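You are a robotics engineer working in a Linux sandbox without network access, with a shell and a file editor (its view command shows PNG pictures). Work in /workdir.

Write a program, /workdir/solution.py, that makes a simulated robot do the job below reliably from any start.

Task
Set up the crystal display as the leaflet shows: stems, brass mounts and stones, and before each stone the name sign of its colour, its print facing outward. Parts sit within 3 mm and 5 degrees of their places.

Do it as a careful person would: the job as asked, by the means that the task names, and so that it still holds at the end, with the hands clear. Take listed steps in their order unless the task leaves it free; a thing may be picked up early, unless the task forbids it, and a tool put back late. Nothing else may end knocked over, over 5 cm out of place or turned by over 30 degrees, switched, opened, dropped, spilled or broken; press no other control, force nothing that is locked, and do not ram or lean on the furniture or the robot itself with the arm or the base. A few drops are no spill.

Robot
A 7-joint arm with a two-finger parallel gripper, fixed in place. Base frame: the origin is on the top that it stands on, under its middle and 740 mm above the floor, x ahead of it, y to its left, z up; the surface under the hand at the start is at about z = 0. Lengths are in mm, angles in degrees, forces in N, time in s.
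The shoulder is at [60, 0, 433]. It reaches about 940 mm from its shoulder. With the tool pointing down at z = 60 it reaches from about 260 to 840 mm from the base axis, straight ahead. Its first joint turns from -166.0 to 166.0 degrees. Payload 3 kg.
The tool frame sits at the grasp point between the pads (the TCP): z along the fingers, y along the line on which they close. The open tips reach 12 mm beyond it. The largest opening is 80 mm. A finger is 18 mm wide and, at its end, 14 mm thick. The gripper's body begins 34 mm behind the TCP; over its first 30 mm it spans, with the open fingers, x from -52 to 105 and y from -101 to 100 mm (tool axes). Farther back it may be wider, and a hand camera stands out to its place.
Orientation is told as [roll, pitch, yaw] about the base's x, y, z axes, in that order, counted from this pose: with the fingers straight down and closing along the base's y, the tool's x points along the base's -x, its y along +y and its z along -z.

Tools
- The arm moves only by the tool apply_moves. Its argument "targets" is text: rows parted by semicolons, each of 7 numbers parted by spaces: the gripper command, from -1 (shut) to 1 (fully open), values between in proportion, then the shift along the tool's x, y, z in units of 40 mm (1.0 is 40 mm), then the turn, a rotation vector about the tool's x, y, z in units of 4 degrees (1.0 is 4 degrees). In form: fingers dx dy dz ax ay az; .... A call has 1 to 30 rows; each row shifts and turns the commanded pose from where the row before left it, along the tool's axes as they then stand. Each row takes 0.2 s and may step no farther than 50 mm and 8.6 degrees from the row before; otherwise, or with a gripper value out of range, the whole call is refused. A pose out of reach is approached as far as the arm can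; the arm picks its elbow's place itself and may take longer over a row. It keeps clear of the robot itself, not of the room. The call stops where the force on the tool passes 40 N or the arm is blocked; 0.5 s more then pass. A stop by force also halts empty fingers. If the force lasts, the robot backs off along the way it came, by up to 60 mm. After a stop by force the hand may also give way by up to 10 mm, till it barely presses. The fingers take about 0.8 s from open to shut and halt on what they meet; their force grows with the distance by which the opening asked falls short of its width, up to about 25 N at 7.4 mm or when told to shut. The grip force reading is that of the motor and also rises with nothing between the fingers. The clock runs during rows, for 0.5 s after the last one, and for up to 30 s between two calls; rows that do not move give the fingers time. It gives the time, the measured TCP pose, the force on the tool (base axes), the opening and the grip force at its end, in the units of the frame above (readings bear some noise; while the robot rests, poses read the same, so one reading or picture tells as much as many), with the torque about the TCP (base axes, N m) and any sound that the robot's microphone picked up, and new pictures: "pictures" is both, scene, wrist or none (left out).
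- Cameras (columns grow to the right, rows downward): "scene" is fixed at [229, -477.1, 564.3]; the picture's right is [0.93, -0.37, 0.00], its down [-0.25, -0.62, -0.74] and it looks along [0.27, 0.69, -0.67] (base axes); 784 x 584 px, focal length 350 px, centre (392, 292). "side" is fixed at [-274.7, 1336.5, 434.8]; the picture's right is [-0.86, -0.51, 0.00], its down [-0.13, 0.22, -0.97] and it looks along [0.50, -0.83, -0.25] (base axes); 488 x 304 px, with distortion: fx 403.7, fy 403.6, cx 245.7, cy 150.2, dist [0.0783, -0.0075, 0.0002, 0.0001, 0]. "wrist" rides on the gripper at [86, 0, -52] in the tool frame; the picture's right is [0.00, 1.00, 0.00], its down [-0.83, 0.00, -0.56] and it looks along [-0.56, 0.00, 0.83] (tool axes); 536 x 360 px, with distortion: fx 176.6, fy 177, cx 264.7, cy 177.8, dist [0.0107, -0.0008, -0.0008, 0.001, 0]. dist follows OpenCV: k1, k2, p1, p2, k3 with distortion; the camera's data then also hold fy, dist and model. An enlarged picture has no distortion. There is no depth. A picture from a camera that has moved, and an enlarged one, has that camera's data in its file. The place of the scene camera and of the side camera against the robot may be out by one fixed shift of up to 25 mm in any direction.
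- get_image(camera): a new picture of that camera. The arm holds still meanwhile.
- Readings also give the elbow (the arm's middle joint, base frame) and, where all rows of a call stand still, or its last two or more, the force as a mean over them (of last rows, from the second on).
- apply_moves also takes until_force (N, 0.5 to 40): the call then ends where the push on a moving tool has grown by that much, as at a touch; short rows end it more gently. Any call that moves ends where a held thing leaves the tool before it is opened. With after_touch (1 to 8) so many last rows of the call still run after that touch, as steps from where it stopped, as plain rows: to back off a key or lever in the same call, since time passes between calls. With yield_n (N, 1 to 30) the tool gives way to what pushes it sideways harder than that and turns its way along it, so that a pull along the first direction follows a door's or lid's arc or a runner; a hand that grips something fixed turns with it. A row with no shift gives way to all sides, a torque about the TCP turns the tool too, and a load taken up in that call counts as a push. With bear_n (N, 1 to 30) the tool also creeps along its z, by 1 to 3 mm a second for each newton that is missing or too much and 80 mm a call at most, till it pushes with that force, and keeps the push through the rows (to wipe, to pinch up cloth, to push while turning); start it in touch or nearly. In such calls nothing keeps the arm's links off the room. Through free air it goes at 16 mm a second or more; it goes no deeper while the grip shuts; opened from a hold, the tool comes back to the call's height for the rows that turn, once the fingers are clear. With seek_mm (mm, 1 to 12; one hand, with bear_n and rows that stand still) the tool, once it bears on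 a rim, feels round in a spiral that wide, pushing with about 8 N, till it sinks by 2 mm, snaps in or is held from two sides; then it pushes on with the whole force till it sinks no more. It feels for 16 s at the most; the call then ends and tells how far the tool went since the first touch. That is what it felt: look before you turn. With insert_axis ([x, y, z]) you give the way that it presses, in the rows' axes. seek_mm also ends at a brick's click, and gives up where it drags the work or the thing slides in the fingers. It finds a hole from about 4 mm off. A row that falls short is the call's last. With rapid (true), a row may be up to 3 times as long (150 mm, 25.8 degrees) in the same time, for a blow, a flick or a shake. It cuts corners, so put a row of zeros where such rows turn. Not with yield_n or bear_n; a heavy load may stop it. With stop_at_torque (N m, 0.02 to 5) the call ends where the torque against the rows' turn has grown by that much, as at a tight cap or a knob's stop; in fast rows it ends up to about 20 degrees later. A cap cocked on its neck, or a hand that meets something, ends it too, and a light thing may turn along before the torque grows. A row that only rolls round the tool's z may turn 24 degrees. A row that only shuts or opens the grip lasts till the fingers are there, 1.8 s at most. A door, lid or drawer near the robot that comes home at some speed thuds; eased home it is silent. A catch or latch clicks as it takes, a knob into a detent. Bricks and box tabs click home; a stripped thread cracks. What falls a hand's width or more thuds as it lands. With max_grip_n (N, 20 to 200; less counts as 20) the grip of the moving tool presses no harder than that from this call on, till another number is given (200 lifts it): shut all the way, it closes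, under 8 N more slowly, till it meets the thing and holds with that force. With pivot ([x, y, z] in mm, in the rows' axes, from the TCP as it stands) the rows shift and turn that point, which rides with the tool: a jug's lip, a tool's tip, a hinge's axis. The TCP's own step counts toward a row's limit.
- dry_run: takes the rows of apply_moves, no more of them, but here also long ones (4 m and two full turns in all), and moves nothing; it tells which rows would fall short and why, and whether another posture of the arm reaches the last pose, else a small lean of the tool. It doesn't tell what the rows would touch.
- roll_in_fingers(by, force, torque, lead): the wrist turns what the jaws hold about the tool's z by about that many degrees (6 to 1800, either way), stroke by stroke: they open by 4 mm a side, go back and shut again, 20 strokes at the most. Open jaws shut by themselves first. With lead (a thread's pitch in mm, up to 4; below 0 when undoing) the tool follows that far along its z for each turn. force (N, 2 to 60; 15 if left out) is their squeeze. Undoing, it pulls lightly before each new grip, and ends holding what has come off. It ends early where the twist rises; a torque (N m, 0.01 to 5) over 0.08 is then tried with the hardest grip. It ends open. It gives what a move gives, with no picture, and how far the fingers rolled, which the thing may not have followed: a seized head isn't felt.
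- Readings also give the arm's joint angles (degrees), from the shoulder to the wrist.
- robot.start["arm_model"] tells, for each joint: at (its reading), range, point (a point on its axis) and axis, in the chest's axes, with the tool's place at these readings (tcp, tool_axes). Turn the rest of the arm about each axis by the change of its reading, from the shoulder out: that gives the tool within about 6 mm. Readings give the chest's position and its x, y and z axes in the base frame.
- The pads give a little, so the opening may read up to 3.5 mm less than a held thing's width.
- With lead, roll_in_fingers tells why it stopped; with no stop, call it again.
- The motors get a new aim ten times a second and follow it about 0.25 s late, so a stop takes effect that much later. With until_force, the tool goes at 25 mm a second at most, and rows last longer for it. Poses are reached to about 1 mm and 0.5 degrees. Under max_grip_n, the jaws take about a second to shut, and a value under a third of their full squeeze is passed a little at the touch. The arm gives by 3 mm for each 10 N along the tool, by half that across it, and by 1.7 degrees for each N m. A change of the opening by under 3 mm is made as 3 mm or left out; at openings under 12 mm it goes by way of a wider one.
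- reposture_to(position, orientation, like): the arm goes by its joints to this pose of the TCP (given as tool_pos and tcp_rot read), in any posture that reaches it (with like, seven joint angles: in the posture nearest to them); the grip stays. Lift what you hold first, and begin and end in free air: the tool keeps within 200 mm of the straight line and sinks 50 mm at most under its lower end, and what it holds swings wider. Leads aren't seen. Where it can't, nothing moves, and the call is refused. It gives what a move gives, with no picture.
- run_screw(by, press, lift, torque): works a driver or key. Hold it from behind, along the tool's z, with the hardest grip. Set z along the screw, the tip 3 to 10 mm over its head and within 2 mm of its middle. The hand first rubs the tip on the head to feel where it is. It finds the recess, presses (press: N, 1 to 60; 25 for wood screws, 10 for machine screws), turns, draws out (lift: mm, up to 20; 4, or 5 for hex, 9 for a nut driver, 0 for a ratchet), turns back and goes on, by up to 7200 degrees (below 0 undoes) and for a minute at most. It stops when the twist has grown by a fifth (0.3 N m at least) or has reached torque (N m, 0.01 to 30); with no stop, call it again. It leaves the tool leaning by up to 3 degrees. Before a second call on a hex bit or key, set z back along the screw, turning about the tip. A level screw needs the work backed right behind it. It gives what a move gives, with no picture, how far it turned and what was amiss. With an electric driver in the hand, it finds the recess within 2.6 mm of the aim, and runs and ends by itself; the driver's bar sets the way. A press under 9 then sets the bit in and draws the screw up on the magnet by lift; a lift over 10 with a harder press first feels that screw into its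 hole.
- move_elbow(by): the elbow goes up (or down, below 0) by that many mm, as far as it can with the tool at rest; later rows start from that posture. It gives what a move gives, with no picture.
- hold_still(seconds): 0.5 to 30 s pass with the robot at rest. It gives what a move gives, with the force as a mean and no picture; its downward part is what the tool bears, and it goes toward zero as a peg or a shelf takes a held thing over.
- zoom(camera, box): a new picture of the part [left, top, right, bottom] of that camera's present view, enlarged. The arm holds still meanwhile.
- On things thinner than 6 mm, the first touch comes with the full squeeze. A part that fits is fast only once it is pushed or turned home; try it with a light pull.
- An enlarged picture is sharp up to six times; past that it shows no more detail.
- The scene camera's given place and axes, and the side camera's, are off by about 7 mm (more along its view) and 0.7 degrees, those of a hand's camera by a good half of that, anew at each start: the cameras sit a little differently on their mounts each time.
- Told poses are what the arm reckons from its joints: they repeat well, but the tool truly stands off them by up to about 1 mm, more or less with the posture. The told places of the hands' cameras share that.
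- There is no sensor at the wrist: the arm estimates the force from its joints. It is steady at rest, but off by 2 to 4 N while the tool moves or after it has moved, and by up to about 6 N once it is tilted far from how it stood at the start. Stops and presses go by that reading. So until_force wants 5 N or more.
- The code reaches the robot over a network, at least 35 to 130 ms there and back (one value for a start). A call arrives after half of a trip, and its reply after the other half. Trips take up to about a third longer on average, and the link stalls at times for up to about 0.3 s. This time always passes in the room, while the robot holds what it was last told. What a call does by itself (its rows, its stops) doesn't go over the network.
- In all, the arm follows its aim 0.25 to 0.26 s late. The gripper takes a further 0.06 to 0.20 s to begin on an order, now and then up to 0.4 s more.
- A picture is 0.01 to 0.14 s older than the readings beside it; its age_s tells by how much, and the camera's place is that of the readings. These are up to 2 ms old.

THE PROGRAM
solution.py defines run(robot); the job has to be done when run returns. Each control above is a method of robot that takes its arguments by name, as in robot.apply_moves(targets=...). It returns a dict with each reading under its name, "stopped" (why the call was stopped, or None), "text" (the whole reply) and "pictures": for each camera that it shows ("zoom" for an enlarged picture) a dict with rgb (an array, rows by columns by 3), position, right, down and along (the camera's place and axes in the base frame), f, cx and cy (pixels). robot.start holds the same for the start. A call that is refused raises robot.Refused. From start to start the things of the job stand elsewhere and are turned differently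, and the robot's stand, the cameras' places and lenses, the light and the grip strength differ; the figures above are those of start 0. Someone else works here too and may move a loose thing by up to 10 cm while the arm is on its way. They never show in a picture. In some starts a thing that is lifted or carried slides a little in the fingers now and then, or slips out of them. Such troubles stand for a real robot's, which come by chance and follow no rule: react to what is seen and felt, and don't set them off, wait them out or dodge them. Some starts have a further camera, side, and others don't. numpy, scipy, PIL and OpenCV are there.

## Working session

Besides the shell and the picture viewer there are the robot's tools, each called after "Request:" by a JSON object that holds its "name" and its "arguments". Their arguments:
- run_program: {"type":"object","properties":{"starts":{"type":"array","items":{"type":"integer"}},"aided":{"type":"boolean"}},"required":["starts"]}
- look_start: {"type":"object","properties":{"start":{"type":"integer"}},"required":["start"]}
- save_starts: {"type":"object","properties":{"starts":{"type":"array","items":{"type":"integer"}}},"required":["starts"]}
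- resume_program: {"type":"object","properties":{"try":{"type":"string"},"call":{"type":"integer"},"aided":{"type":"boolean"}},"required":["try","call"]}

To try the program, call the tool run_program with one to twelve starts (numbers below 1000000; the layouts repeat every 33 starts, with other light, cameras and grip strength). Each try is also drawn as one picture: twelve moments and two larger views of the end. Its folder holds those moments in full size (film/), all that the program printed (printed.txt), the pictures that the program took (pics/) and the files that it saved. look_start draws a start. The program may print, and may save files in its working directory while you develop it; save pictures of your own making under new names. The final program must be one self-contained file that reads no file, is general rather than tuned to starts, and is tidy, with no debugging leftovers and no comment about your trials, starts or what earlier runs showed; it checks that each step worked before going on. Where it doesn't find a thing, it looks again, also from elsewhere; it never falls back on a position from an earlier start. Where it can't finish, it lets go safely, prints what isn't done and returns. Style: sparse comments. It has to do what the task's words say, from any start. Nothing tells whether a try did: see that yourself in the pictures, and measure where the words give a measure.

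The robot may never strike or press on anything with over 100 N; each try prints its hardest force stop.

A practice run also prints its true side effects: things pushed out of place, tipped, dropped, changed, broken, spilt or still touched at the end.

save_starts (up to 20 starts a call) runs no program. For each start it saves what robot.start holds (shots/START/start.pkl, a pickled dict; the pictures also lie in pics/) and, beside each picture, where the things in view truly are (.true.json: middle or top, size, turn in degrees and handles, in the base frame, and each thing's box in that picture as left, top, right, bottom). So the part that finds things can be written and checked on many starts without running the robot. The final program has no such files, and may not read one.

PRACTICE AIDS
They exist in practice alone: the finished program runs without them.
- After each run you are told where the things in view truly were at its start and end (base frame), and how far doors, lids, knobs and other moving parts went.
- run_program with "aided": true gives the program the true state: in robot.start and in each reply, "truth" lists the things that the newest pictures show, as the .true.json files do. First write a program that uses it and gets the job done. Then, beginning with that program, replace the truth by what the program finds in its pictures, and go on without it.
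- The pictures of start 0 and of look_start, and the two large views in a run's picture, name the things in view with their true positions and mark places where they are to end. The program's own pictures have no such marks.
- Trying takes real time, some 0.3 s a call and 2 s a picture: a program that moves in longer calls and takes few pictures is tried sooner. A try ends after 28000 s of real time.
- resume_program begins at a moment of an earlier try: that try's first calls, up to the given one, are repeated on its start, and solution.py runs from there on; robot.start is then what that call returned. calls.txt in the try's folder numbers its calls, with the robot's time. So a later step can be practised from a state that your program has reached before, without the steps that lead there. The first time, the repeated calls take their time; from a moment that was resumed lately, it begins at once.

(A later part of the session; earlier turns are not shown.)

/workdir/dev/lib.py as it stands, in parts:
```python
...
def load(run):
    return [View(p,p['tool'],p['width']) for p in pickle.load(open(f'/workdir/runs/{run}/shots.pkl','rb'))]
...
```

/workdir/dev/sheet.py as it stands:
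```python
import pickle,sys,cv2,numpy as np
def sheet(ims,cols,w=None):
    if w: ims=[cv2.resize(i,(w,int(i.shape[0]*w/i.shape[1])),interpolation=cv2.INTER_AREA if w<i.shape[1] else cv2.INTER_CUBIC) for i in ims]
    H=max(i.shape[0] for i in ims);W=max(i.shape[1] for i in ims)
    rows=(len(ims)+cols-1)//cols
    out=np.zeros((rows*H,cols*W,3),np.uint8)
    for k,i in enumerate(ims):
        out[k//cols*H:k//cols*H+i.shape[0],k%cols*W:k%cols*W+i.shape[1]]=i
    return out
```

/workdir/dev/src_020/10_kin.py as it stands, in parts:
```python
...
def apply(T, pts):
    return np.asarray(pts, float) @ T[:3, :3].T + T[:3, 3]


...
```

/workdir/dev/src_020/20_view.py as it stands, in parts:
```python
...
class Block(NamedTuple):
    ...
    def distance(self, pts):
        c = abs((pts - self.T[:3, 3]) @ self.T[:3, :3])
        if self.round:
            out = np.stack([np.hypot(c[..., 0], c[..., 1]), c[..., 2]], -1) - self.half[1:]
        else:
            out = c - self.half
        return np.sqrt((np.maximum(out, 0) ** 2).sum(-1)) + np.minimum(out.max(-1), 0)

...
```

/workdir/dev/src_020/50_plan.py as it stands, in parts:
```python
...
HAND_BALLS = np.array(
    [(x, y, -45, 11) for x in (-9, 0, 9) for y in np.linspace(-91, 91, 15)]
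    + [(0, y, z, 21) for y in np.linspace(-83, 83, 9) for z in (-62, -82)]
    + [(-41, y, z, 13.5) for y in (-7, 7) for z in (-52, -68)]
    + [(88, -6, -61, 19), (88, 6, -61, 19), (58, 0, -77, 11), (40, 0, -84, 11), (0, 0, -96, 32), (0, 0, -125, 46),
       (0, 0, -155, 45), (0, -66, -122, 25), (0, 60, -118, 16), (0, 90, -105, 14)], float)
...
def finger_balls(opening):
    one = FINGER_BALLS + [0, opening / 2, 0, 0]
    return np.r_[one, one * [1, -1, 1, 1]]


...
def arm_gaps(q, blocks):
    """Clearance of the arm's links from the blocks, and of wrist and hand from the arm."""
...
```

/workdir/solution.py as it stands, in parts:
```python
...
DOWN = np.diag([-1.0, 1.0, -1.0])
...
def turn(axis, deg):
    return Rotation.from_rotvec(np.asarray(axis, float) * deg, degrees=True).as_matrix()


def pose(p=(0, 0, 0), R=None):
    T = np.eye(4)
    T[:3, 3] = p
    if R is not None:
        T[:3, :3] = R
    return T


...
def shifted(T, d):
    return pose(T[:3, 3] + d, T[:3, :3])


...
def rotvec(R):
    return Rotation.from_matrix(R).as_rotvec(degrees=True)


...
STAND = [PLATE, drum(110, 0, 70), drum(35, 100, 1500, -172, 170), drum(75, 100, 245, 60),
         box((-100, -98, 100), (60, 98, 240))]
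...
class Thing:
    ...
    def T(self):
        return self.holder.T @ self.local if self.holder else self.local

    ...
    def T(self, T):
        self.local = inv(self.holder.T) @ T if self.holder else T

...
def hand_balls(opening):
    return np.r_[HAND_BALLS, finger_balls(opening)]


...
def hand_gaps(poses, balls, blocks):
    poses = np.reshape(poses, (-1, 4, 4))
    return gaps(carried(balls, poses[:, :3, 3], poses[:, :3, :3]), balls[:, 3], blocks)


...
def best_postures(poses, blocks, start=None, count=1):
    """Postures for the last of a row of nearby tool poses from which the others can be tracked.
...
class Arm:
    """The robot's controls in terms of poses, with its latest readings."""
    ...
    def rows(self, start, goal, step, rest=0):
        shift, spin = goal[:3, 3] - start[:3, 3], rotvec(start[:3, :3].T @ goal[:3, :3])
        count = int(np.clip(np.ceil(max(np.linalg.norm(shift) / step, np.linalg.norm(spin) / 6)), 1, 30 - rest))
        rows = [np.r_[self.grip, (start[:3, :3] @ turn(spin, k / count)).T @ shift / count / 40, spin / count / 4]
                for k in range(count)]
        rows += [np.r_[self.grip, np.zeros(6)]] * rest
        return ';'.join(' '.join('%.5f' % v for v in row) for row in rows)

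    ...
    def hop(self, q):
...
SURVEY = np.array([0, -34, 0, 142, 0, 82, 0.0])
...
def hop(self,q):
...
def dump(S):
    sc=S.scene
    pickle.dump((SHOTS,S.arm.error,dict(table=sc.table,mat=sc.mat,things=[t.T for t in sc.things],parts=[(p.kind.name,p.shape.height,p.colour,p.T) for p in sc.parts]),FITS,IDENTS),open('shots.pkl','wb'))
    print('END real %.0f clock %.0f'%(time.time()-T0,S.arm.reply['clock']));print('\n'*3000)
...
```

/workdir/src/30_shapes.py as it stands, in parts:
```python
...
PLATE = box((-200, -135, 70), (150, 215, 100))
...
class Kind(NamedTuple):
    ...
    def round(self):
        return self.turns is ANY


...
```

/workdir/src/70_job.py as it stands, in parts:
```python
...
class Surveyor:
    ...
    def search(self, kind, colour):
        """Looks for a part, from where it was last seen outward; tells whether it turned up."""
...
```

```bash
cd /workdir; grep -n -E '^(TAKE|PUT|FEEL|NOTSITS|Trouble|Not done|SEARCH|FORGET|PUSH|RESCUE|DIG|IDENT|NOTICE|END|DRAG|STOCK)' runs/023_start42/printed.txt | sed -E 's/  +/ /g' | cut -c1-140 | head -24;  sed -n '1508,1545p' runs/023_start42/printed.txt | cut -c1-170 | sed -E 's/stopped in row ([0-9]+).*/STOP \1/; s/\{.until_force.: ([0-9]+)\}/u\1/; s/  +/ /g' | grep -v 'fit#'
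```

```text
25:NOTICE #14 blue stone [ 69. -324. 0.]
27:NOTICE #15 purple stone [ 128. -535. 0.]
29:NOTICE #16 green stone [ 178. -622. 0.]
32:NOTICE #17 pink stone [ 275. -596. 0.]
34:NOTICE #18 yellow stone [ 500. -423. 0.]
36:NOTICE #19 mount [206. 49. 0.]
38:NOTICE #20 mount [555. 221. 0.]
41:NOTICE #21 mount [304. 344. 0.]
44:NOTICE #22 mount [177. 166. 0.]
45:STOCK [('purple', 60), ('pink', 90), ('green', 120), ('blue', 90), ('yellow', 60)] base [ 230.04 -179.83 0. ] -0.03275760498231291 [('blu
46:TAKE green sign [ 183. -401. 11.] cost 3.0 (270, 28, 4, 0, 0, (0, 0), 0.0, 0.0) tilt 30/29 lean 0 t=87
60:PUT green sign [ 196. -179.8 23. ] on block t=118
82:FEEL green sign True [-0.28 -0.11 -2.64] toolx [0. 0.9] pecks 1
91:TAKE purple sign [ 263. -406. 10.] cost 8.4 (0, 28, 50, 2.5, 0.0, (0, 0), 0.0, 0.0) tilt 30/29 lean 0 t=135
106:PUT purple sign [195.9 -56.3 23.2] on block t=155
174:FEEL purple sign False [ 6.16 0.02 39.83] toolx [-0.9 0. ] pecks 6
312:FEEL purple sign False [ 5.13 0.53 46.5 ] toolx [-0.9 0. ] pecks 14
314:Trouble: the purple sign does not go in
315:PUT purple sign [196. -56.2 23.1] on block t=417
375:FEEL purple sign False [ 5.27 -0.48 41.23] toolx [-0.9 0. ] pecks 6
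500:FEEL purple sign False [ 5.55 0.24 46.6 ] toolx [-0.9 0. ] pecks 14
502:Trouble: the purple sign does not go in
503:PUT purple sign [ 263.5 -406. 9.8] on block t=666
524:FEEL purple sign True [ 0.3 -0.67 -3.51] toolx [-0.9 0.1] pecks 1
TAKE purple sign [ 262. -407. 10.] cost 11.3 (0, 28, 50, 4, 0.0, (0, 12), 9, 0.0) tilt 30/30 lean 0 t=1885
 slide [0. 0. 0.] miss [-0.1 -0.1 0.2] F [-1.5 -0.8 0.8] w 64.0 
 slide [ -0.05 0.48 -49.97] u10 miss [ 0.15 -0.18 -0.13] F [-2.1 -3.3 0.6] w 64.0 
 slide [ -6.71 0.63 -12.23] u10 miss [ 0.41 -0.13 0.23] F [-1.4 -3.2 0.4] w 64.0 
 slide [0. 0. 0.] miss [-0.1 -0.2 -0.1] F [-1.4 -3.2 0.7] w 49.1 
 slide [ 0. 0. 18.] u25 miss [-0.1 0.6 0.1] F [-2.2 -4. 0.4] w 49.1 
 slide [ 0.1 -0.6 69.9] u25 miss [ 0.8 0.3 -0.3] F [-1.5 -3.6 0.3] w 48.9 
PUT purple sign [195.9 -55.9 23. ] on block t=1903
 truth purple name sign [ 252. -385. 195.] yaw -94.0 tilt 0
 truth purple name sign [ 247. -242. 139.] yaw -93.0 tilt 15
 truth purple name sign [ 213. -164. 139.] yaw -94.0 tilt 21
 truth purple name sign [ 209. -121. 166.] yaw -92.0 tilt 16
 truth purple name sign [239. -62. 192.] yaw -89.0 tilt 1
 truth purple name sign [206. -55. 110.] yaw -90.0 tilt 0
HOLD #92 purple sign [-13.9 0.1 37.1] err [ 0.1 -0.5 -1.1] lean 1/0
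 truth purple name sign [197. -56. 77.] yaw -90.0 tilt 0
 slide [ -9.81 -0.4 -37.95] u8 miss [ 0.81 -0.2 5.25] F [-2.9 -3.9 0.8] w 48.9 
HOLD #93 purple sign [-13.9 -0.1 37. ] err [ 0.2 -0.4 -0.7] lean 0/0
 slide [ -0.95 0.38 -25.53] u8 miss [ 0.95 -0.48 24.43] F [-3.1 -3.2 0.6] w 48.9 
 slide [ -0.67 0.34 -12.21] miss [ 0.57 -0.24 12.21] F [-3.1 -3.3 0.5] w 48.9 
 slide [ -0.6 0.27 -12.21] miss [ 0.6 -0.27 12.21] F [-3.1 -3.3 0.5] w 48.9 
 slide [ -0.6 0.27 -12.21] miss [ 0.6 -0.27 12.21] F [-3.1 -3.3 0.5] w 48.9 
 slide [ -0.6 0.27 -12.21] miss [ 0.6 -0.27 12.21] F [-3.1 -3.4 0.5] w 48.9 
 slide [ -0.6 0.27 -12.21] miss [ 0.6 -0.27 12.21] F [-3.1 -3.3 0.5] w 48.9 
 slide [ 0. 0. -29.93] u6 miss [ 0. 0. 29.93] F [-3.2 -3.3 0.5] w 48.9 
 slide [0. 0. 2.5] miss [ 0. 0.2 -0.2] F [-2. -3.9 0.3] w 48.9 
```

```bash
cd /workdir; cat src/10_kin.py | sed -n 60,161p; sed -n 1,110p src/50_plan.py; grep -n -m3 -A1 ' 19[01][0-9]\.' runs/023_start42/calls.txt | cut -c1-200 | head; head -3 runs/023_start42/calls.txt | cut -c1-200
```

```text
    return np.degrees(np.arctan2(T[1, 0], T[0, 0]))


def angle(a, b):
    return np.degrees(np.arccos(np.clip(unit(a) @ unit(b), -1, 1)))


def lean_of(T):
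    return angle(T[:3, 2], Z)


def wrap(deg, period=360.0):
    return (deg + period / 2) % period - period / 2


# ---------------------------------------------------------------- arm kinematics

SHOULDER = np.array([60.0, 0.0, 433.0])
LINKS = [(0, 0, 0), (0, 0, -90), (0, 316, 90), (82.5, 0, 90), (-82.5, 384, -90), (0, 0, 90), (88, 207, 90)]
JOINT_MIN = np.array([-164.0, -70, -164, 6, -164, -33, -209])
JOINT_MAX = np.array([164.0, 99, 164, 174, 164, 179, 119])
JOINT_SIGN = np.array([1, 1, 1, -1, 1, -1, 1])
JOINT_ZERO = np.array([0, 0, 0, 0, 0, 180, 0])
FLIP = np.diag([-1.0, -1.0, 1.0])
QUARTER = {0: np.eye(3), 90: turn(X, 90).round(), -90: turn(X, -90).round()}


def about_z(rad):
    R = np.zeros(np.shape(rad) + (3, 3))
    R[..., 0, 0] = R[..., 1, 1] = np.cos(rad)
    R[..., 1, 0] = np.sin(rad)
    R[..., 0, 1] = -R[..., 1, 0]
    R[..., 2, 2] = 1
    return R


def link_frames(q):
    """Origins (n, 7, 3) and axes (n, 7, 3, 3) of the links; the last is the tool."""
    t = np.radians(np.atleast_2d(q) * JOINT_SIGN + JOINT_ZERO)
    p, R = np.tile(SHOULDER, (len(t), 1)), np.tile(np.eye(3), (len(t), 1, 1))
    origins, axes = [], []
    for k, (a, d, alpha) in enumerate(LINKS):
        p = p + a * R[:, :, 0]
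        R = R @ QUARTER[alpha] @ about_z(t[:, k])
        p = p + d * R[:, :, 2]
        origins.append(p)
        axes.append(R)
    axes[-1] = axes[-1] @ FLIP
    return np.stack(origins, 1), np.stack(axes, 1)


def tool_pose(q):
    p, R = link_frames(q)
    return pose(p[0, 6], R[0, 6])


def joint_room(q):
    return np.minimum(q - JOINT_MIN, JOINT_MAX - q)


def postures(T, step=3.0):
    """All joint sets that reach a tool pose, sampled over the last joint."""
    q7 = np.radians(np.tile(np.arange(JOINT_MIN[6], JOINT_MAX[6], step), 2))
    branch = np.repeat([1, -1], len(q7) // 2)
    R6 = T[:3, :3] @ FLIP @ about_z(-q7) @ QUARTER[-90]
    V = T[:3, 3] - 207 * T[:3, 2] - 88 * R6[:, :, 0] - SHOULDER
    upper, fore = np.hypot(82.5, 316), np.hypot(82.5, 384)
    bend = ((V ** 2).sum(1) - upper ** 2 - fore ** 2) / (2 * upper * fore)
    q4 = -np.arccos(np.clip(bend, -1, 1)) - np.arctan2(82.5, 316) - np.arctan2(82.5, 384)
    vx = 82.5 * np.cos(q4) + 316 * np.sin(q4) - 82.5
    vy = -82.5 * np.sin(q4) + 316 * np.cos(q4) + 384
    V6 = np.einsum('nij,ni->nj', R6, V)
    ratio = vy / np.maximum(np.hypot(V6[:, 0], V6[:, 1]), 1e-9)
    q6 = np.arctan2(V6[:, 0], V6[:, 1]) + branch * np.arccos(np.clip(ratio, -1, 1))
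    R5 = R6 @ about_z(-q6) @ QUARTER[-90]
    V5 = np.einsum('nij,ni->nj', R5, V)
    q5 = np.arctan2(-V5[:, 1] * np.sign(vx), V5[:, 0] * np.sign(vx))
    R3 = R5 @ about_z(-q5) @ QUARTER[90] @ about_z(-q4) @ QUARTER[-90]
    found = []
    for s in (1, -1):
        q1 = np.arctan2(s * R3[:, 1, 2], s * R3[:, 0, 2])
        q2 = s * np.arccos(np.clip(R3[:, 2, 2], -1, 1))
        q3 = np.arctan2(s * R3[:, 2, 1], -s * R3[:, 2, 0])
        q = (np.degrees(np.stack([q1, q2, q3, q4, q5, q6, q7], 1)) - JOINT_ZERO) * JOINT_SIGN
        q[:, :6] = wrap(q[:, :6])
        found.append(q[(abs(bend) < 1) & (abs(ratio) < 1) & (joint_room(q).min(1) > 0)])
    return np.concatenate(found)


def track(q, T, rounds=5):
    """Carries joint sets to a nearby tool pose by the least joint motion; also gives the miss in mm."""
    q = np.atleast_2d(q).astype(float)
    for k in range(rounds + 1):
        p, R = link_frames(q)
        spin = Rotation.from_matrix(T[:3, :3] @ R[:, 6].transpose(0, 2, 1)).as_rotvec()
        error = np.concatenate([T[:3, 3] - p[:, 6], 300 * spin], 1)
        if k == rounds or abs(error).max() < 0.02:
            return q, np.linalg.norm(error, axis=1)
        axis = R[:, :, :, 2] * JOINT_SIGN[:, None]
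        J = np.concatenate([np.cross(axis, p[:, 6:] - p), 300 * axis], 2)
        pull = np.linalg.solve(J.transpose(0, 2, 1) @ J + 9 * np.eye(6), error[..., None])
        q = np.clip(q + np.clip(np.degrees(J @ pull)[..., 0], -20, 20), JOINT_MIN, JOINT_MAX)


# ---------------------------------------------------------------- keeping clear

# Balls (x, y, z, radius) that cover the arm, by link, and the hand, in the tool's frame.
ARM_BALLS = {
    2: [(0, 0, -200, 62), (0, 0, -130, 60), (0, 0, -70, 60)],
    3: [(0, 0, -55, 60), (0, 0, 55, 60), (-50, 50, 0, 60)],
    4: [(0, 0, -280, 60), (0, 10, -220, 60), (0, 55, -165, 45), (0, 78, -115, 38), (0, 82, -65, 40),
        (0, 60, 0, 60), (0, 90, 0, 46)],
    5: [(0, 0, 8, 52), (44, 0, 5, 50), (88, 40, 0, 48), (88, -10, 0, 47)],
}
HAND_BALLS = np.array(
    [(x, y, -45, 11) for x in (-9, 0, 9) for y in np.linspace(-91, 91, 15)]
    + [(0, y, z, 21) for y in np.linspace(-83, 83, 9) for z in (-62, -82)]
    + [(-41, y, z, 13.5) for y in (-7, 7) for z in (-52, -68)]
    + [(88, -6, -61, 19), (88, 6, -61, 19), (58, 0, -77, 11), (40, 0, -84, 11), (0, 0, -96, 32), (0, 0, -125, 46),
       (0, 0, -155, 45), (0, -66, -122, 25), (0, 60, -118, 16), (0, 90, -105, 14)], float)
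FINGER_BALLS = np.array([(x, y, z, 5) for x in (-4.5, 4.5) for y in (5, 9.5) for z in (7.5, -2)]
                        + [(0, 11, -12, 9.5), (0, 15, -24, 11.5)], float)
ARM_LINK = np.concatenate([[k] * len(b) for k, b in ARM_BALLS.items()])
ARM_SPOT = np.concatenate([np.array(b, float) for b in ARM_BALLS.values()])
FAR = 60.0


def finger_balls(opening):
    one = FINGER_BALLS + [0, opening / 2, 0, 0]
    return np.r_[one, one * [1, -1, 1, 1]]


def hand_balls(opening):
    return np.r_[HAND_BALLS, finger_balls(opening)]


def balls_of(shape, T):
    """Balls that fill a shape."""
    balls = []
    for block in shape.blocks:
        r = min(block.half.min(), 7.0)
        steps = [np.linspace(r - h, h - r, int(np.ceil((h - r) / 4)) + 1) for h in block.half]
        pts = np.stack(np.meshgrid(*steps), -1).reshape(-1, 3)
        if block.round:
            pts = np.concatenate([ring(block.half[0] - r, z, 12 if block.half[0] > r else 1) for z in steps[2]])
        balls.append(np.c_[apply(T @ block.T, pts), np.full(len(pts), r)])
    return np.concatenate(balls)


def gaps(pts, radii, blocks):
    """Least distance of each set of balls (n, balls, 3) from the blocks, up to FAR."""
    least = np.full(len(pts), FAR)
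    if not len(pts):
        return least
    middle = pts.mean(1)
    size = (np.linalg.norm(pts - middle[:, None], axis=-1) + radii).max(1)
    for block in blocks:
        near = block.distance(middle) - size < least
        if near.any():
            least[near] = np.minimum(least[near], (block.distance(pts[near]) - radii).min(1))
    return least


def carried(balls, origins, axes):
    return balls[:, :3] @ axes.transpose(0, 2, 1) + origins[:, None]


def hand_gaps(poses, balls, blocks):
    poses = np.reshape(poses, (-1, 4, 4))
    return gaps(carried(balls, poses[:, :3, 3], poses[:, :3, :3]), balls[:, 3], blocks)


def segment_gaps(pts, radii, a, b, radius):
    run = (b - a)[:, None]
    part = np.clip(((pts - a[:, None]) * run).sum(-1) / (run ** 2).sum(-1), 0, 1)
    return (np.linalg.norm(pts - a[:, None] - part[..., None] * run, axis=-1) - radii).min(1) - radius


def arm_gaps(q, blocks):
    """Clearance of the arm's links from the blocks, and of wrist and hand from the arm."""
    p, R = link_frames(q)
    pts = p[:, ARM_LINK] + np.einsum('nbij,bj->nbi', R[:, ARM_LINK], ARM_SPOT[:, :3])
    least = gaps(pts, ARM_SPOT[:, 3], blocks)
    big = HAND_BALLS[HAND_BALLS[:, 3] > 13]
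    hand = carried(big, p[:, 6], R[:, 6])
    ends = np.concatenate([pts[:, -7:], hand], 1)
    radii = np.r_[ARM_SPOT[-7:, 3], big[:, 3]]
    across = 65 * R[:, 1, :, 2]
    for a, b, radius in ((p[:, 0] - 200 * Z, p[:, 0], 66), (p[:, 0] - across, p[:, 0] + across, 78),
                         (p[:, 0], p[:, 2], 66)):
        least = np.minimum(least, segment_gaps(ends, radii, a, b, radius))
    return np.minimum(least, segment_gaps(hand, big[:, 3], p[:, 4] - 120 * R[:, 4, :, 2], p[:, 3], 55))


def posture_costs(q):
    room = joint_room(q)
    return ((np.maximum(0, 1 - room / [25, 25, 25, 12, 25, 25, 25]) ** 2).sum(1) * 3
            + (q[:, 2] / 110) ** 2 + (q[:, 4] / 110) ** 2 + (q[:, 4] / 120) ** 6
            + (np.maximum(0, abs(q[:, 0]) - 100) / 50) ** 2)


def best_postures(poses, blocks, start=None, count=1):
    """Postures for the last of a row of nearby tool poses from which the others can be tracked.

    Each comes as (cost, joints at every pose)."""
    q = postures(poses[0])
    q = q[joint_room(q).min(1) > 2.5]
    if not len(q):
        return []
    q = q[np.argsort(posture_costs(q))[:70]]
    cost, trail = np.zeros(len(q)), np.zeros((len(q), 0, 7))
    for k, T in enumerate(poses):
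1313:1313 1903.3 s apply_moves
1314:1314 1904.6 s reposture_to
1315:1315 1906.5 s reposture_to
1316-1316 1908.3 s reposture_to
1 2.1 s reposture_to
2 3.8 s reposture_to
3 3.8 s get_image
```

```bash
cd /workdir; sed -n '1313,1332p' runs/023_start42/calls.txt | tr '\n' ';'; cat > dev/e30.py <<'E'
def run(robot):
    np.set_printoptions(suppress=True,precision=1,linewidth=160)
    robot.start.setdefault('stopped',None)
    arm=Arm(robot);arm.grip=-1
    print(arm.T,arm.q,arm.opening)
    r=robot.dry_run(targets=arm.rows(arm.T,shifted(arm.T,-30*Z),5))
    print({k:v for k,v in r.items() if k!='pictures'})
    r=robot.apply_moves(targets=arm.rows(arm.T,shifted(arm.T,-10*Z),5));print(r['text'])
    print('\n'*3000)
E
cat src/*.py dev/e30.py > solution.py
```

```text
1313 1903.3 s apply_moves;1314 1904.6 s reposture_to;1315 1906.5 s reposture_to;1316 1908.3 s reposture_to;1317 1910.2 s reposture_to;1318 1912.1 s reposture_to;1319 1913.8 s reposture_to;1320 1913.9 s zoom;1321 1915.9 s apply_moves;1322 1916.0 s zoom;1323 1916.9 s apply_moves;1324 1917.7 s apply_moves;1325 1918.4 s apply_moves;1326 1919.2 s apply_moves;1327 1920.0 s apply_moves;1328 1920.8 s apply_moves;1329 1927.3 s apply_moves;1330 1928.1 s apply_moves;1331 1928.9 s apply_moves;1332 1929.6 s apply_moves;
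```

Request:
{"name": "resume_program", "arguments": {"try": "023_start42", "call": 1326}}

```text
start 42: the program ran to its end; ended at 1914 s after 2 calls; force stops 0; side effects: crystal sign is still touched; picture: runs/024_start42/film.png
truly, at the start (base frame, mm): short brass stem middle [348.0, 81.0, 42.0], turned -85.0 degrees; brass mount middle [206.0, 49.0, 13.0], turned 158.0 degrees; purple amethyst stone middle [129.0, -535.0, 33.0], turned 153.0 degrees; purple name sign middle [264.0, -406.0, 28.0], turned -94.0 degrees; medium brass stem middle [340.0, 180.0, 57.0], turned -85.0 degrees; brass mount middle [373.0, 299.0, 13.0], turned -160.0 degrees; pink rose quartz stone middle [276.0, -597.0, 22.0], turned -168.0 degrees; pink name sign middle [344.0, -411.0, 28.0], turned -94.0 degrees; long brass stem middle [336.0, 230.0, 72.0], turned -85.0 degrees; brass mount middle [177.0, 167.0, 13.0], turned -100.0 degrees; green malachite stone middle [179.0, -622.0, 29.0], turned -141.0 degrees; green name sign middle [184.0, -401.0, 28.0], turned -94.0 degrees; medium brass stem middle [352.0, 31.0, 57.0], turned -85.0 degrees; brass mount middle [556.0, 221.0, 13.0], turned 157.0 degrees; blue lapis stone middle [70.0, -324.0, 35.0], turned 14.0 degrees; blue name sign middle [304.0, -409.0, 28.0], turned -94.0 degrees
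truly, at the end (base frame, mm): short brass stem middle [348.0, 81.0, 42.0], turned -85.0 degrees; brass mount middle [206.0, 49.0, 13.0], turned 158.0 degrees; purple amethyst stone middle [129.0, -535.0, 33.0], turned 153.0 degrees; purple name sign middle [197.0, -56.0, 76.0], turned -90.0 degrees; medium brass stem middle [340.0, 180.0, 57.0], turned -85.0 degrees; pink rose quartz stone middle [276.0, -597.0, 22.0], turned -168.0 degrees; pink name sign middle [196.0, -118.0, 40.0], turned -89.0 degrees; long brass stem middle [336.0, 230.0, 72.0], turned -85.0 degrees; brass mount middle [177.0, 167.0, 13.0], turned -100.0 degrees; green malachite stone middle [179.0, -622.0, 29.0], turned -141.0 degrees; green name sign middle [196.0, -180.0, 40.0], turned -90.0 degrees; medium brass stem middle [352.0, 31.0, 57.0], turned -85.0 degrees; brass mount middle [556.0, 221.0, 13.0], turned 157.0 degrees; blue lapis stone middle [70.0, -324.0, 35.0], turned 14.0 degrees; blue name sign middle [196.0, -242.0, 40.0], turned -90.0 degrees; short brass stem middle [344.0, 131.0, 42.0], turned -85.0 degrees
```

```bash
cd /workdir; grep -v '^$' runs/024_start42/printed.txt | cut -c1-900
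```

```text
[[ -0.9   0.   -0.5 203.7]
 [  0.    1.   -0.  -56. ]
 [  0.5  -0.   -0.9  96.4]
 [  0.    0.    0.    1. ]] [ 71.7  42.7 -51.6 168.   70.2  44.8 -56.3] 49.1
{'stopped': None, 'text': "would fall short: row 1, 2, 3, 4, 5, 6 (row 1: the arm would meet the robot's body; short by 5.0 mm and 0.0 degrees; no clear posture reaches the last pose from here; it does with the tool turned by [-9.0, 11.0, 5.0] degrees about the base axes)", 'would fall short': "row 1, 2, 3, 4, 5, 6 (row 1: the arm would meet the robot's body; short by 5.0 mm and 0.0 degrees; no clear posture reaches the last pose from here; it does with the tool turned by [-9.0, 11.0, 5.0] degrees about the base axes)"}
clock: 1913.8
tool_pos: [203.7, -56.0, 96.4]
tcp_rot: [-0.4, 30.4, -0.3]
ft_force: [-2.4, -2.6, -0.5]
ft_torque: [0.28, -0.1, -0.15]
gripper_width: 49.1
grasp_force: 27.0
joint angles: [71.7, 42.7, -51.6, 168.0, 70.2, 44.8, -56.3]
elbow: [199.9, 219.1, 630.0]
out of reach, approached as far as the arm can: row 1 (row 1: the arm would meet the robot's body; short by 5.0 mm and 0.0 degrees)
joints allow a turn about the tool's z of: [0.0, -30.0]
chest position: [-0.1, -0.1, 433.1]
chest axes: [[1.0, 0.0, 0.0], [0.0, 1.0, 0.0], [0.0, 0.0, 1.0]]
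```

```bash
cd /workdir; cat > dev/e31.py <<'E'
import re,pickle,time
def run(robot):
    np.set_printoptions(suppress=True,precision=1,linewidth=160)
    arm=Arm(robot);rng=np.random.default_rng(1);out=[];t0=time.time()
    arm.hop(np.r_[arm.q[0],SURVEY[1:]]);arm.hop(np.r_[0,SURVEY[1:]])
    for n in range(900):
        if n%150==0:
            side=[0,-50,50,0,-80,70][n//150];arm.hop(np.r_[side,SURVEY[1:]])
        head=side+rng.uniform(-25,25);d=turn(Z,head)@X
        yaw=rng.uniform(-180,180);tilt=rng.uniform(-55,55);R=turn(Z,yaw)@turn(Y,tilt)@DOWN
        opening=rng.choice([12,50]);arm.grip=opening/40-1
        way=-d if n%2 else -Z
        p=np.array([60,0,0])+d*(330 if n%2 else rng.uniform(120,260))+Z*(rng.uniform(15,170) if n%2 else 260)
        line=[pose(p+way*s,R) for s in np.arange(0,250,2.)]
        g=hand_gaps(line,hand_balls(opening),STAND)
        if g.min()>0 or g[0]<45: continue
        k=np.argmax(g<45);start=line[k]
        if not len(best_postures([line[np.argmax(g<8)]],[])): continue
        first=arm.rows(arm.T,start,4000).split(';')
        shift=arm.T[:3,:3].T@(start-arm.T)[:3,3];spin=rotvec(arm.T[:3,:3].T@R)
        rows=[np.r_[arm.grip,shift/40,spin/4]]+[np.r_[arm.grip,R.T@way*3/40,0,0,0]]*29
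        try: r=robot.dry_run(targets=';'.join(' '.join('%.5f'%v for v in row) for row in rows))
        except robot.Refused as e: print('refused',e);continue
        out.append((start,way,opening,r['text']))
        if len(out)<6: print(r['text'])
    print(len(out),time.time()-t0);pickle.dump(out,open('dry.pkl','wb'));print('\n'*3000)
E
cat src/*.py dev/e31.py > solution.py
```

```text
(no output)
```

Request:
{"name": "run_program", "arguments": {"starts": [42]}}

```text
start 42: the program ran to its end; ended at 52 s after 465 calls; force stops 0; side effects: none; picture: runs/025_start42/film.png
truly, at the start (base frame, mm): short brass stem middle [348.0, 81.0, 42.0], turned -85.0 degrees; brass mount middle [206.0, 49.0, 13.0], turned 158.0 degrees; purple amethyst stone middle [129.0, -535.0, 33.0], turned 153.0 degrees; purple name sign middle [264.0, -406.0, 28.0], turned -94.0 degrees; medium brass stem middle [340.0, 180.0, 57.0], turned -85.0 degrees; brass mount middle [373.0, 299.0, 13.0], turned -160.0 degrees; pink rose quartz stone middle [276.0, -597.0, 22.0], turned -168.0 degrees; pink name sign middle [344.0, -411.0, 28.0], turned -94.0 degrees; long brass stem middle [336.0, 230.0, 72.0], turned -85.0 degrees; brass mount middle [177.0, 167.0, 13.0], turned -100.0 degrees; green malachite stone middle [179.0, -622.0, 29.0], turned -141.0 degrees; green name sign middle [184.0, -401.0, 28.0], turned -94.0 degrees; medium brass stem middle [352.0, 31.0, 57.0], turned -85.0 degrees; brass mount middle [556.0, 221.0, 13.0], turned 157.0 degrees; blue lapis stone middle [70.0, -324.0, 35.0], turned 14.0 degrees; blue name sign middle [304.0, -409.0, 28.0], turned -94.0 degrees
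truly, at the end (base frame, mm): short brass stem middle [348.0, 81.0, 42.0], turned -85.0 degrees; brass mount middle [206.0, 49.0, 13.0], turned 158.0 degrees; purple amethyst stone middle [129.0, -535.0, 33.0], turned 153.0 degrees; purple name sign middle [264.0, -406.0, 28.0], turned -94.0 degrees; medium brass stem middle [340.0, 180.0, 57.0], turned -85.0 degrees; brass mount middle [373.0, 299.0, 13.0], turned -160.0 degrees; pink rose quartz stone middle [276.0, -597.0, 22.0], turned -168.0 degrees; pink name sign middle [344.0, -411.0, 28.0], turned -94.0 degrees; long brass stem middle [336.0, 230.0, 72.0], turned -85.0 degrees; brass mount middle [177.0, 167.0, 13.0], turned -100.0 degrees; green malachite stone middle [179.0, -622.0, 29.0], turned -141.0 degrees; green name sign middle [184.0, -401.0, 28.0], turned -94.0 degrees; medium brass stem middle [352.0, 31.0, 57.0], turned -85.0 degrees; brass mount middle [556.0, 221.0, 13.0], turned 157.0 degrees; blue lapis stone middle [70.0, -324.0, 35.0], turned 14.0 degrees; blue name sign middle [304.0, -409.0, 28.0], turned -94.0 degrees
```

```bash
cd /workdir; grep -v '^$' runs/025_start42/printed.txt | cut -c1-400 | head -8; cat > dev/t43.py <<'E'
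from lib import *
import re,collections
D=pickle.load(open('runs/025_start42/dry.pkl','rb'));rows=[];why=collections.Counter()
for start,way,op,text in D:
    m=re.search(r'\(row (\d+): ([^;]*); short by ([\d.]+) mm',text)
    if not m: why['none']+=1;continue
    why[m[2]]+=1
    k=int(m[1])
    if k<2 or 'body' not in m[2]: continue
    T=shifted(start,way*(3*(k-1)-float(m[3])))
    B=hand_balls(op);pts=apply(T,B[:,:3]);g=np.array([b.distance(pts)-B[:,3] for b in STAND])
    i,j=np.unravel_index(g.argmin(),g.shape)
    rows.append((T,way,op,g.min(),i,B[j],'no clear posture' in text,text))
print(why,len(rows));pickle.dump(rows,open('/tmp/dry.pkl','wb'))
for i in range(5):
    r=[x for x in rows if x[4]==i]
    if r: print('block',i,len(r),np.percentile([x[3] for x in r],[0,10,25,50,75,90,100]).round(1))
g=collections.defaultdict(list)
for x in rows: g[x[4],tuple(np.round([x[5][0],abs(x[5][1])>60,x[5][2]]))].append(x[3])
for k in sorted(g): print(k[0],[int(a) for a in k[1]],len(g[k]),np.sort(g[k]).round().astype(int))
E
python dev/t43.py
```

```text
would fall short: row 1, 12, 13, 14, 15, 16, 17, 18, 19, 20, 21, 22, 23, 24, 25, 26, 27, 28, 29, 30 (row 1: joint 4 at its end (1 is at the shoulder); short by 122.0 mm and 36.0 degrees; no clear posture reaches the last pose from here)
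would fall short: row 1, 2, 3, 4, 5, 6, 7, 8, 9, 10, 11, 12, 13, 14, 15, 16, 17, 18, 19, 20, 21, 22, 23, 24, 25, 26, 27, 28, 29, 30 (row 1: joint 2, 4 at its end (1 is at the shoulder); short by 15.0 mm and 4.0 degrees; another posture of the arm reaches the last pose)
would fall short: row 1, 2, 3, 4, 5, 6, 7, 8, 9, 10, 11, 12, 13, 14, 15, 16, 17, 18, 19, 20, 21, 22, 23, 24, 25, 26, 27, 28, 29, 30 (row 1: the arm would meet the robot's body; short by 97.0 mm and 28.0 degrees; no clear posture reaches the last pose from here)
would fall short: row 1, 2, 3, 4, 5, 6, 7, 8, 9, 10, 11, 12, 13, 14, 15, 16, 17, 18, 19, 20, 21, 22, 23, 24, 25, 26, 27, 28, 29, 30 (row 1: joint 2, 4 at its end (1 is at the shoulder); short by 102.0 mm and 6.0 degrees; another posture of the arm reaches the last pose)
would fall short: row 9, 10, 11, 12, 13, 14, 15, 16, 17, 18, 19, 20, 21, 22, 23, 24, 25, 26, 27, 28, 29, 30 (row 9: the arm would meet the robot's body; short by 3.0 mm and 0.0 degrees; no clear posture reaches the last pose from here)
457 163.12309527397156
Counter({"the arm would meet the robot's body": 316, 'joint 2, 4 at its end (1 is at the shoulder)': 59, 'joint 4 at its end (1 is at the shoulder)': 34, 'none': 34, 'joint 4, 7 at its end (1 is at the shoulder)': 7, 'joint 3, 7 at its end (1 is at the shoulder)': 2, 'joint 2, 4, 7 at its end (1 is at the shoulder)': 1, 'joint 4, 6 at its end (1 is at the shoulder)': 1, 'joint 2, 7 at its end (1 is at the shoulder)': 1, 'joint 7 at its end (1 is at the shoulder)': 1, 'joint 1, 4 at its end (1 is at the shoulder)': 1}) 222
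block 0 174 [-10.6  -4.9  -2.8   0.7   8.   13.9  45. ]
block 3 33 [-2.  17.8 20.2 23.2 26.  27.8 40.4]
block 4 15 [-14.3 -13.8  -9.2  -3.8   4.7  17.4  28.1]
0 [-41, 0, -68] 1 [11]
0 [-41, 0, -52] 11 [-4 -4 -4 -2 -2 -2  0  1 10 17 45]
0 [-9, 0, -45] 3 [-3 -1  1]
0 [-9, 1, -45] 31 [-4 -4 -4 -3 -3 -3 -3 -3 -3 -3 -2 -2 -2 -2 -2 -1 -1  0  0  2  2  3  3  4  4  4  5  7 10 13 24]
0 [-4, 0, 8] 19 [ 0  3  3  4  5  5  5  5  5  5  7  9 10 11 13 14 14 17 22]
0 [0, 0, -125] 1 [3]
0 [0, 0, -24] 6 [-3  1  9 12 12 26]
0 [0, 0, -12] 4 [-11   0  27  31]
0 [0, 1, -122] 1 [2]
0 [0, 1, -105] 2 [-3 -1]
0 [0, 1, -82] 8 [-9 -3 -2 -2 -1  1  6  8]
0 [0, 1, -62] 11 [-7 -6 -5 -3 -3 -1 -1 -1  1  2 16]
0 [0, 1, -45] 11 [-5 -4 -2 -1 -1 -1  0  3  5 13 17]
0 [4, 0, 8] 19 [-8 -7 -5 -5  1  3  3  4  5  5  6  8 10 11 11 11 14 20 28]
0 [9, 0, -45] 1 [0]
0 [9, 1, -45] 32 [-5 -5 -5 -5 -4 -4 -3 -3 -3 -3 -3 -2 -2 -1 -1 -1 -1  1  2  5  6  7  8 11 12 12 12 14 15 20 23 24]
0 [88, 0, -61] 13 [-8 -7 -6 -6 -6 -5 -5 -2  0  0  7  9 11]
3 [-9, 1, -45] 6 [16 20 21 23 24 26]
3 [-4, 0, 8] 3 [29 31 40]
3 [0, 1, -122] 3 [23 25 26]
3 [0, 1, -105] 1 [25]
3 [0, 1, -82] 2 [21 25]
3 [0, 1, -62] 2 [18 28]
3 [9, 1, -45] 7 [18 23 24 26 27 27 28]
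3 [88, 0, -61] 9 [-2  5 18 19 19 21 23 23 26]
4 [-9, 1, -45] 2 [-4  6]
4 [-4, 0, 8] 1 [-5]
4 [0, 0, -155] 1 [28]
4 [0, 1, -105] 4 [-14 -14 -14  10]
4 [0, 1, -82] 3 [-13   3   4]
4 [0, 1, -62] 1 [-6]
4 [9, 1, -45] 2 [-3 22]
4 [88, 0, -61] 1 [-5]
```

```bash
cd /workdir; cat > dev/t44.py <<'E'
from lib import *
rows=pickle.load(open('/tmp/dry.pkl','rb'))
for T,way,op,g,i,ball,nc,text in sorted(rows,key=lambda r:(r[4],r[3])):
    if g<7.5: continue
    B=hand_balls(op);pts=apply(T,B[:,:3]);gd=STAND[3].distance(pts)-B[:,3];j=gd.argmin()
    q=best_postures([T],STAND)
    print(i,'g%.0f'%g,ball[:3].round().astype(int),'at',apply(T,ball[:3]).round().astype(int),'| drum %.0f'%gd[j],pts[j].round().astype(int),'v' if way[2] else 'h','nc' if nc else 'other','arm %.0f'%arm_gaps(q[0][1][0][None],STAND)[0] if q else '-')
E
python dev/t44.py | awk 'NR<=100'
```

```text
0 g8 [ 4 34  8] at [ 128 -146  107] | drum 53 [  62 -139  148] h nc arm 60
0 g8 [  0 -83 -82] at [  22 -164  100] | drum 53 [  51 -153  130] h nc arm 34
0 g8 [  9 -91 -45] at [136 111 119] | drum 31 [131  94 120] h nc arm 43
0 g9 [  0 -40 -24] at [ 116 -153  109] | drum 27 [  89 -109  130] h nc arm 52
0 g9 [ -4 -16   8] at [164 179  77] | drum 102 [227  86 115] h nc arm 60
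0 g9 [ 88  -6 -61] at [158 -58 127] | drum 19 [162 -47 127] h nc arm 11
0 g10 [ -9  91 -45] at [171   0  95] | drum 25 [181  -6 132] h nc arm 58
0 g10 [-41  -7 -52] at [119 209 124] | drum 111 [ 54 211 200] h nc arm 34
0 g10 [-4 16  8] at [165  19  87] | drum 30 [175  25 156] h nc arm 60
0 g10 [ 4 34  8] at [163 138 109] | drum 27 [163  64 192] h nc arm 43
0 g11 [ 88  -6 -61] at [147  75 130] | drum 21 [147  75 130] h nc arm 60
0 g11 [  4 -34   8] at [166 128  80] | drum 27 [148  71 129] h nc arm 60
0 g11 [ -4 -16   8] at [117 227 110] | drum 61 [143 133 166] v nc arm 60
0 g11 [  4 -16   8] at [161 -65  58] | drum 19 [164 -43 166] h nc arm 46
0 g11 [  9 -91 -45] at [172  -8  73] | drum 21 [142  80 144] h nc arm 60
0 g11 [-41   7 -68] at [  54 -160  104] | drum 71 [  54 -160  104] h nc arm 43
0 g11 [ 4 34  8] at [166 201  92] | drum 104 [179 159 199] h nc arm 60
0 g12 [  0 -40 -24] at [170  89 112] | drum 31 [173  38 142] h nc arm 40
0 g12 [  9 -91 -45] at [ 170 -137   60] | drum 12 [161 -33 130] h nc arm 60
0 g12 [  9 -91 -45] at [160 -13 121] | drum 14 [160 -13 121] h nc arm 48
0 g12 [  0 -40 -24] at [172 184 109] | drum 95 [181 137 144] h nc arm 26
0 g12 [  9 -91 -45] at [  88 -145  121] | drum 28 [ 118 -114  190] h nc arm 30
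0 g13 [  0  91 -45] at [165  -6 118] | drum 15 [161   0 123] h nc arm 60
0 g13 [ -9 -91 -45] at [149 -57 124] | drum 19 [153 -68 142] h nc arm 56
0 g13 [-4 34  8] at [166 167 110] | drum 112 [107 192 155] v nc arm 60
0 g14 [  9  91 -45] at [158 -52 123] | drum 23 [168 -49 141] h nc arm 42
0 g14 [-4 34  8] at [166 144 110] | drum 70 [193  96 215] v nc arm 35
0 g14 [  4 -34   8] at [161 139 116] | drum 27 [122 107 184] h nc arm 32
0 g14 [-4 11  8] at [ 67 205 119] | drum 28 [101 106 170] h nc arm 53
0 g15 [  9 -91 -45] at [161 -43 123] | drum 19 [149 -55 128] h nc arm 45
0 g16 [  0  83 -62] at [186   7 108] | drum 24 [173   2 149] h nc arm 59
0 g17 [-41   7 -52] at [ 171 -152  115] | drum 77 [ 181 -155  226] h other arm 32
0 g17 [  0 -91 -45] at [155  77 128] | drum 28 [150  70 129] h nc arm 39
0 g17 [-4 16  8] at [  71 -157   94] | drum 75 [ -11 -144  134] h nc arm 60
0 g20 [  9 -91 -45] at [176 -11 116] | drum 30 [186 -10 154] h nc arm 43
0 g20 [  4 -16   8] at [169 156 116] | drum 26 [130 100 205] h nc arm 38
0 g22 [ -4 -34   8] at [ 169 -114  120] | drum 23 [156 -53 164] h nc arm 50
0 g23 [  9 -91 -45] at [158  80 134] | drum 27 [154  62 137] h nc arm 40
0 g24 [ -9 -91 -45] at [185  18  94] | drum 33 [193  -9 170] h nc arm 55
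0 g24 [  9 -91 -45] at [169 155 130] | drum 94 [169 143 143] h other arm 60
0 g26 [  0  21 -24] at [ 175 -136  128] | drum 36 [ 110 -111  150] h nc arm 60
0 g27 [  0  17 -12] at [ 169 -161  118] | drum 32 [ 128 -109  168] h nc arm 43
0 g28 [  4 -16   8] at [122 247  65] | drum 169 [118 256 173] h nc arm 60
0 g31 [  0  17 -12] at [188 193 115] | drum 73 [182 114 177] h nc arm 60
0 g45 [-41  -7 -52] at [190 257  82] | drum 201 [190 257  82] h nc arm 60
3 g16 [ -9 -91 -45] at [ 97 -95 158] | drum 16 [ 97 -95 158] h nc arm 45
3 g18 [ 88   6 -61] at [136 -82 172] | drum 18 [136 -82 172] h nc arm 42
3 g18 [  9 -91 -45] at [144 -61 185] | drum 18 [144 -61 185] h nc arm 45
3 g18 [  0 -83 -62] at [136 -85 175] | drum 18 [136 -85 175] h nc arm 34
3 g19 [ 88  -6 -61] at [165 -41 151] | drum 19 [165 -41 151] h nc arm 54
3 g19 [ 88  -6 -61] at [157  58 201] | drum 19 [157  58 201] h nc arm 33
3 g20 [ -9  91 -45] at [139 -71 173] | drum 20 [139 -71 173] h nc arm 36
3 g21 [ 88   6 -61] at [174  -8 157] | drum 21 [174  -8 157] h nc arm 52
3 g21 [  0 -83 -82] at [169 -41 168] | drum 21 [169 -41 168] h nc arm 45
3 g21 [ -9  91 -45] at [167  14 139] | drum 21 [167  14 139] h nc arm 58
3 g23 [  9  91 -45] at [164 -29 201] | drum 23 [164 -29 201] h nc arm 45
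3 g23 [   0  -66 -122] at [174 -46 215] | drum 23 [174 -46 215] h nc arm 33
3 g23 [ 88  -6 -61] at [165 -51 149] | drum 23 [165 -51 149] h nc arm 59
3 g23 [ -9  91 -45] at [168 -12 154] | drum 23 [168 -12 154] h nc arm 57
3 g23 [ 88   6 -61] at [112 105 198] | drum 23 [112 105 198] h nc arm 37
3 g24 [  9 -91 -45] at [166 -29 152] | drum 24 [166 -29 152] h nc arm 48
3 g24 [ -9  91 -45] at [170  -7 182] | drum 24 [170  -7 182] h nc arm 44
3 g25 [   0  -66 -122] at [178 -41 201] | drum 25 [178 -41 201] h nc arm 38
3 g25 [  0 -83 -82] at [156  74 171] | drum 25 [156  74 171] h nc arm 44
3 g25 [   0   90 -105] at [174  -1 215] | drum 25 [174  -1 215] h nc arm 35
3 g26 [ 88  -6 -61] at [177  26 154] | drum 26 [177  26 154] h nc arm 58
3 g26 [ -9 -91 -45] at [171 -12 172] | drum 26 [171 -12 172] h nc arm 54
3 g26 [  9  91 -45] at [172   8 169] | drum 26 [172   8 169] h nc arm 42
3 g26 [   0  -66 -122] at [185  14 205] | drum 26 [185  14 205] h nc arm 38
3 g27 [  9 -91 -45] at [167  35 147] | drum 27 [167  35 147] h nc arm 47
3 g27 [  9  91 -45] at [143  76 148] | drum 27 [143  76 148] h nc arm 49
3 g28 [  9  91 -45] at [160  55 157] | drum 28 [160  55 157] h nc arm 18
3 g28 [  0  83 -62] at [160  73 163] | drum 28 [160  73 163] h nc arm 18
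3 g29 [ -4 -16   8] at [142 -72 148] | drum 29 [142 -72 148] h nc arm 43
3 g31 [-4 16  8] at [165  34 142] | drum 31 [165  34 142] h nc arm 58
3 g40 [ -4 -34   8] at [179  20 165] | drum 40 [179  20 165] h nc arm 60
4 g10 [   0   90 -105] at [ 76 117 221] | drum 24 [107 110 190] h nc -
4 g22 [  9 -91 -45] at [  25 -131  189] | drum 31 [ 114 -109  262] h nc arm 37
4 g28 [   0    0 -155] at [ -5 170 250] | drum 59 [ 89 145 217] h nc -
```

```bash
cd /workdir; cat > dev/t45.py <<'E'
from lib import *
rows=pickle.load(open('/tmp/dry.pkl','rb'))
G=[]
for T,way,op,g,i,ball,nc,text in rows:
    f=lambda B,b:hand_gaps([T],B,[b])[0]
    G.append([f(HAND_BALLS,PLATE),f(finger_balls(op),PLATE),f(HAND_BALLS,STAND[3]),f(finger_balls(op),STAND[3]),f(hand_balls(op),STAND[4]),op,nc])
G=np.array(G)
for a,b,c in ((8,8,0),(8,8,27),(3,8,27),(3,12,27),(1,12,28),(0,14,29),(5,5,27)):
    M=G[:,:5]-[a,b,c,c,0]-[2.5,.8,2.5,.8,2.5];m=M.min(1);k=M.argmin(1)
    print(a,b,c,'missed',(m>0).sum(),'of',len(m),'pct',np.percentile(m,[10,50,90]).round(1),[np.sort(m[(m>0)&(k==j)]).round().astype(int).tolist() for j in range(5)])
for op in (12,50):
    s=(G[:,5]==op)&(G[:,2]>30)&(G[:,0]>G[:,1]+3);print(op,np.sort(G[s,1]).round())
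s=(G[:,2]>30)&(G[:,0]<G[:,1]-10);print(np.sort(G[s,0]).round())
E
python dev/t45.py; grep -n "for_hand" src/*.py | cut -c1-150
```

```text
8 8 0 missed 77 of 222 pct [-15.1  -6.4  19. ] [[0, 1, 1, 1, 2, 2, 2, 3, 3, 4, 6, 7, 7, 8, 9, 11, 13, 13, 13, 14, 14, 15, 19, 21, 23, 34], [0, 0, 1, 2, 2, 2, 2, 3, 3, 3, 5, 5, 5, 6, 10, 11, 13, 16, 17, 18, 19, 23, 27, 27], [3, 15, 16, 16, 17, 18, 18, 20, 20, 20, 20, 21, 22, 22, 23, 23, 23, 24, 24, 25], [40], [0, 1, 3, 8, 19, 26]]
8 8 27 missed 24 of 222 pct [-15.7 -10.    0.1] [[1, 7, 8, 14], [0, 2, 3, 3, 5, 5, 19, 23], [0, 0, 1, 2, 3, 4, 6, 30], [1, 3, 13], [26]]
3 8 27 missed 29 of 222 pct [-14.1  -6.9   1.4] [[0, 0, 3, 6, 12, 19], [0, 2, 2, 3, 3, 5, 5, 9, 19, 23], [0, 0, 1, 2, 2, 3, 4, 6, 30], [1, 3, 13], [26]]
3 12 27 missed 22 of 222 pct [-14.2  -7.5  -0.5] [[0, 0, 3, 6, 12, 19], [1, 1, 5, 15, 19], [0, 1, 2, 3, 4, 6, 30], [1, 3, 13], [26]]
1 12 28 missed 26 of 222 pct [-15.2  -6.8   0.5] [[0, 1, 1, 1, 2, 2, 5, 8, 14, 21], [1, 1, 1, 5, 15, 19], [0, 1, 2, 3, 5, 30], [0, 2, 12], [26]]
0 14 29 missed 23 of 222 pct [-16.1  -6.9   0.1] [[0, 1, 1, 1, 2, 2, 2, 3, 3, 6, 9, 15, 22], [3, 13, 17], [1, 2, 4, 28], [1, 11], [26]]
5 5 27 missed 29 of 222 pct [-14.   -8.2   1.4] [[1, 1, 3, 4, 10, 11, 17], [1, 2, 3, 5, 6, 6, 8, 8, 22, 26], [0, 0, 1, 2, 3, 4, 6, 30], [1, 3, 13], [26]]
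12 [-0.  1.  3.  5.  6.  9. 11. 26. 27. 31. 36. 36. 42.]
50 [-8. -7. -5. -5.  0.  1.  3.  3.  3.  4.  4.  5.  5.  5.  5.  5.  5.  7.  8. 11. 12. 12. 13. 14.]
[-8. -7. -6. -6. -6. -6. -5. -5. -5. -5. -5. -5. -5. -4. -4. -4. -4. -4. -4. -4. -3. -3. -3. -3. -3. -3. -3. -3. -3. -3. -3. -2. -2. -2. -2. -2. -2. -2. -2.
 -2. -2. -2. -1. -1. -1. -1. -1. -1. -1. -1. -1. -1. -1. -1. -0.  0.  1.  1.  1.  2.  2.  2.  2.  3.  3.  3.  4.  4.  4.  5.  5.  6.  8.  8. 11. 17. 24. 24.
 45.]
src/55_grasp.py:8:def for_hand(blocks):
src/55_grasp.py:39:        self.blocks, self.low = for_hand(self.solid), [scene.low]
src/55_grasp.py:214:    blocks, steps = for_hand(solid), np.r_[0:20:4, 20:161:10].astype(float)
src/55_grasp.py:255:    fine = within_reach(poses) & (hand_gaps(poses, balls, for_hand(blocks) + [scene.low]) > 22)
src/70_job.py:68:            blocks = for_hand(self.scene.blocks(self.part)) + self.scene.room
```

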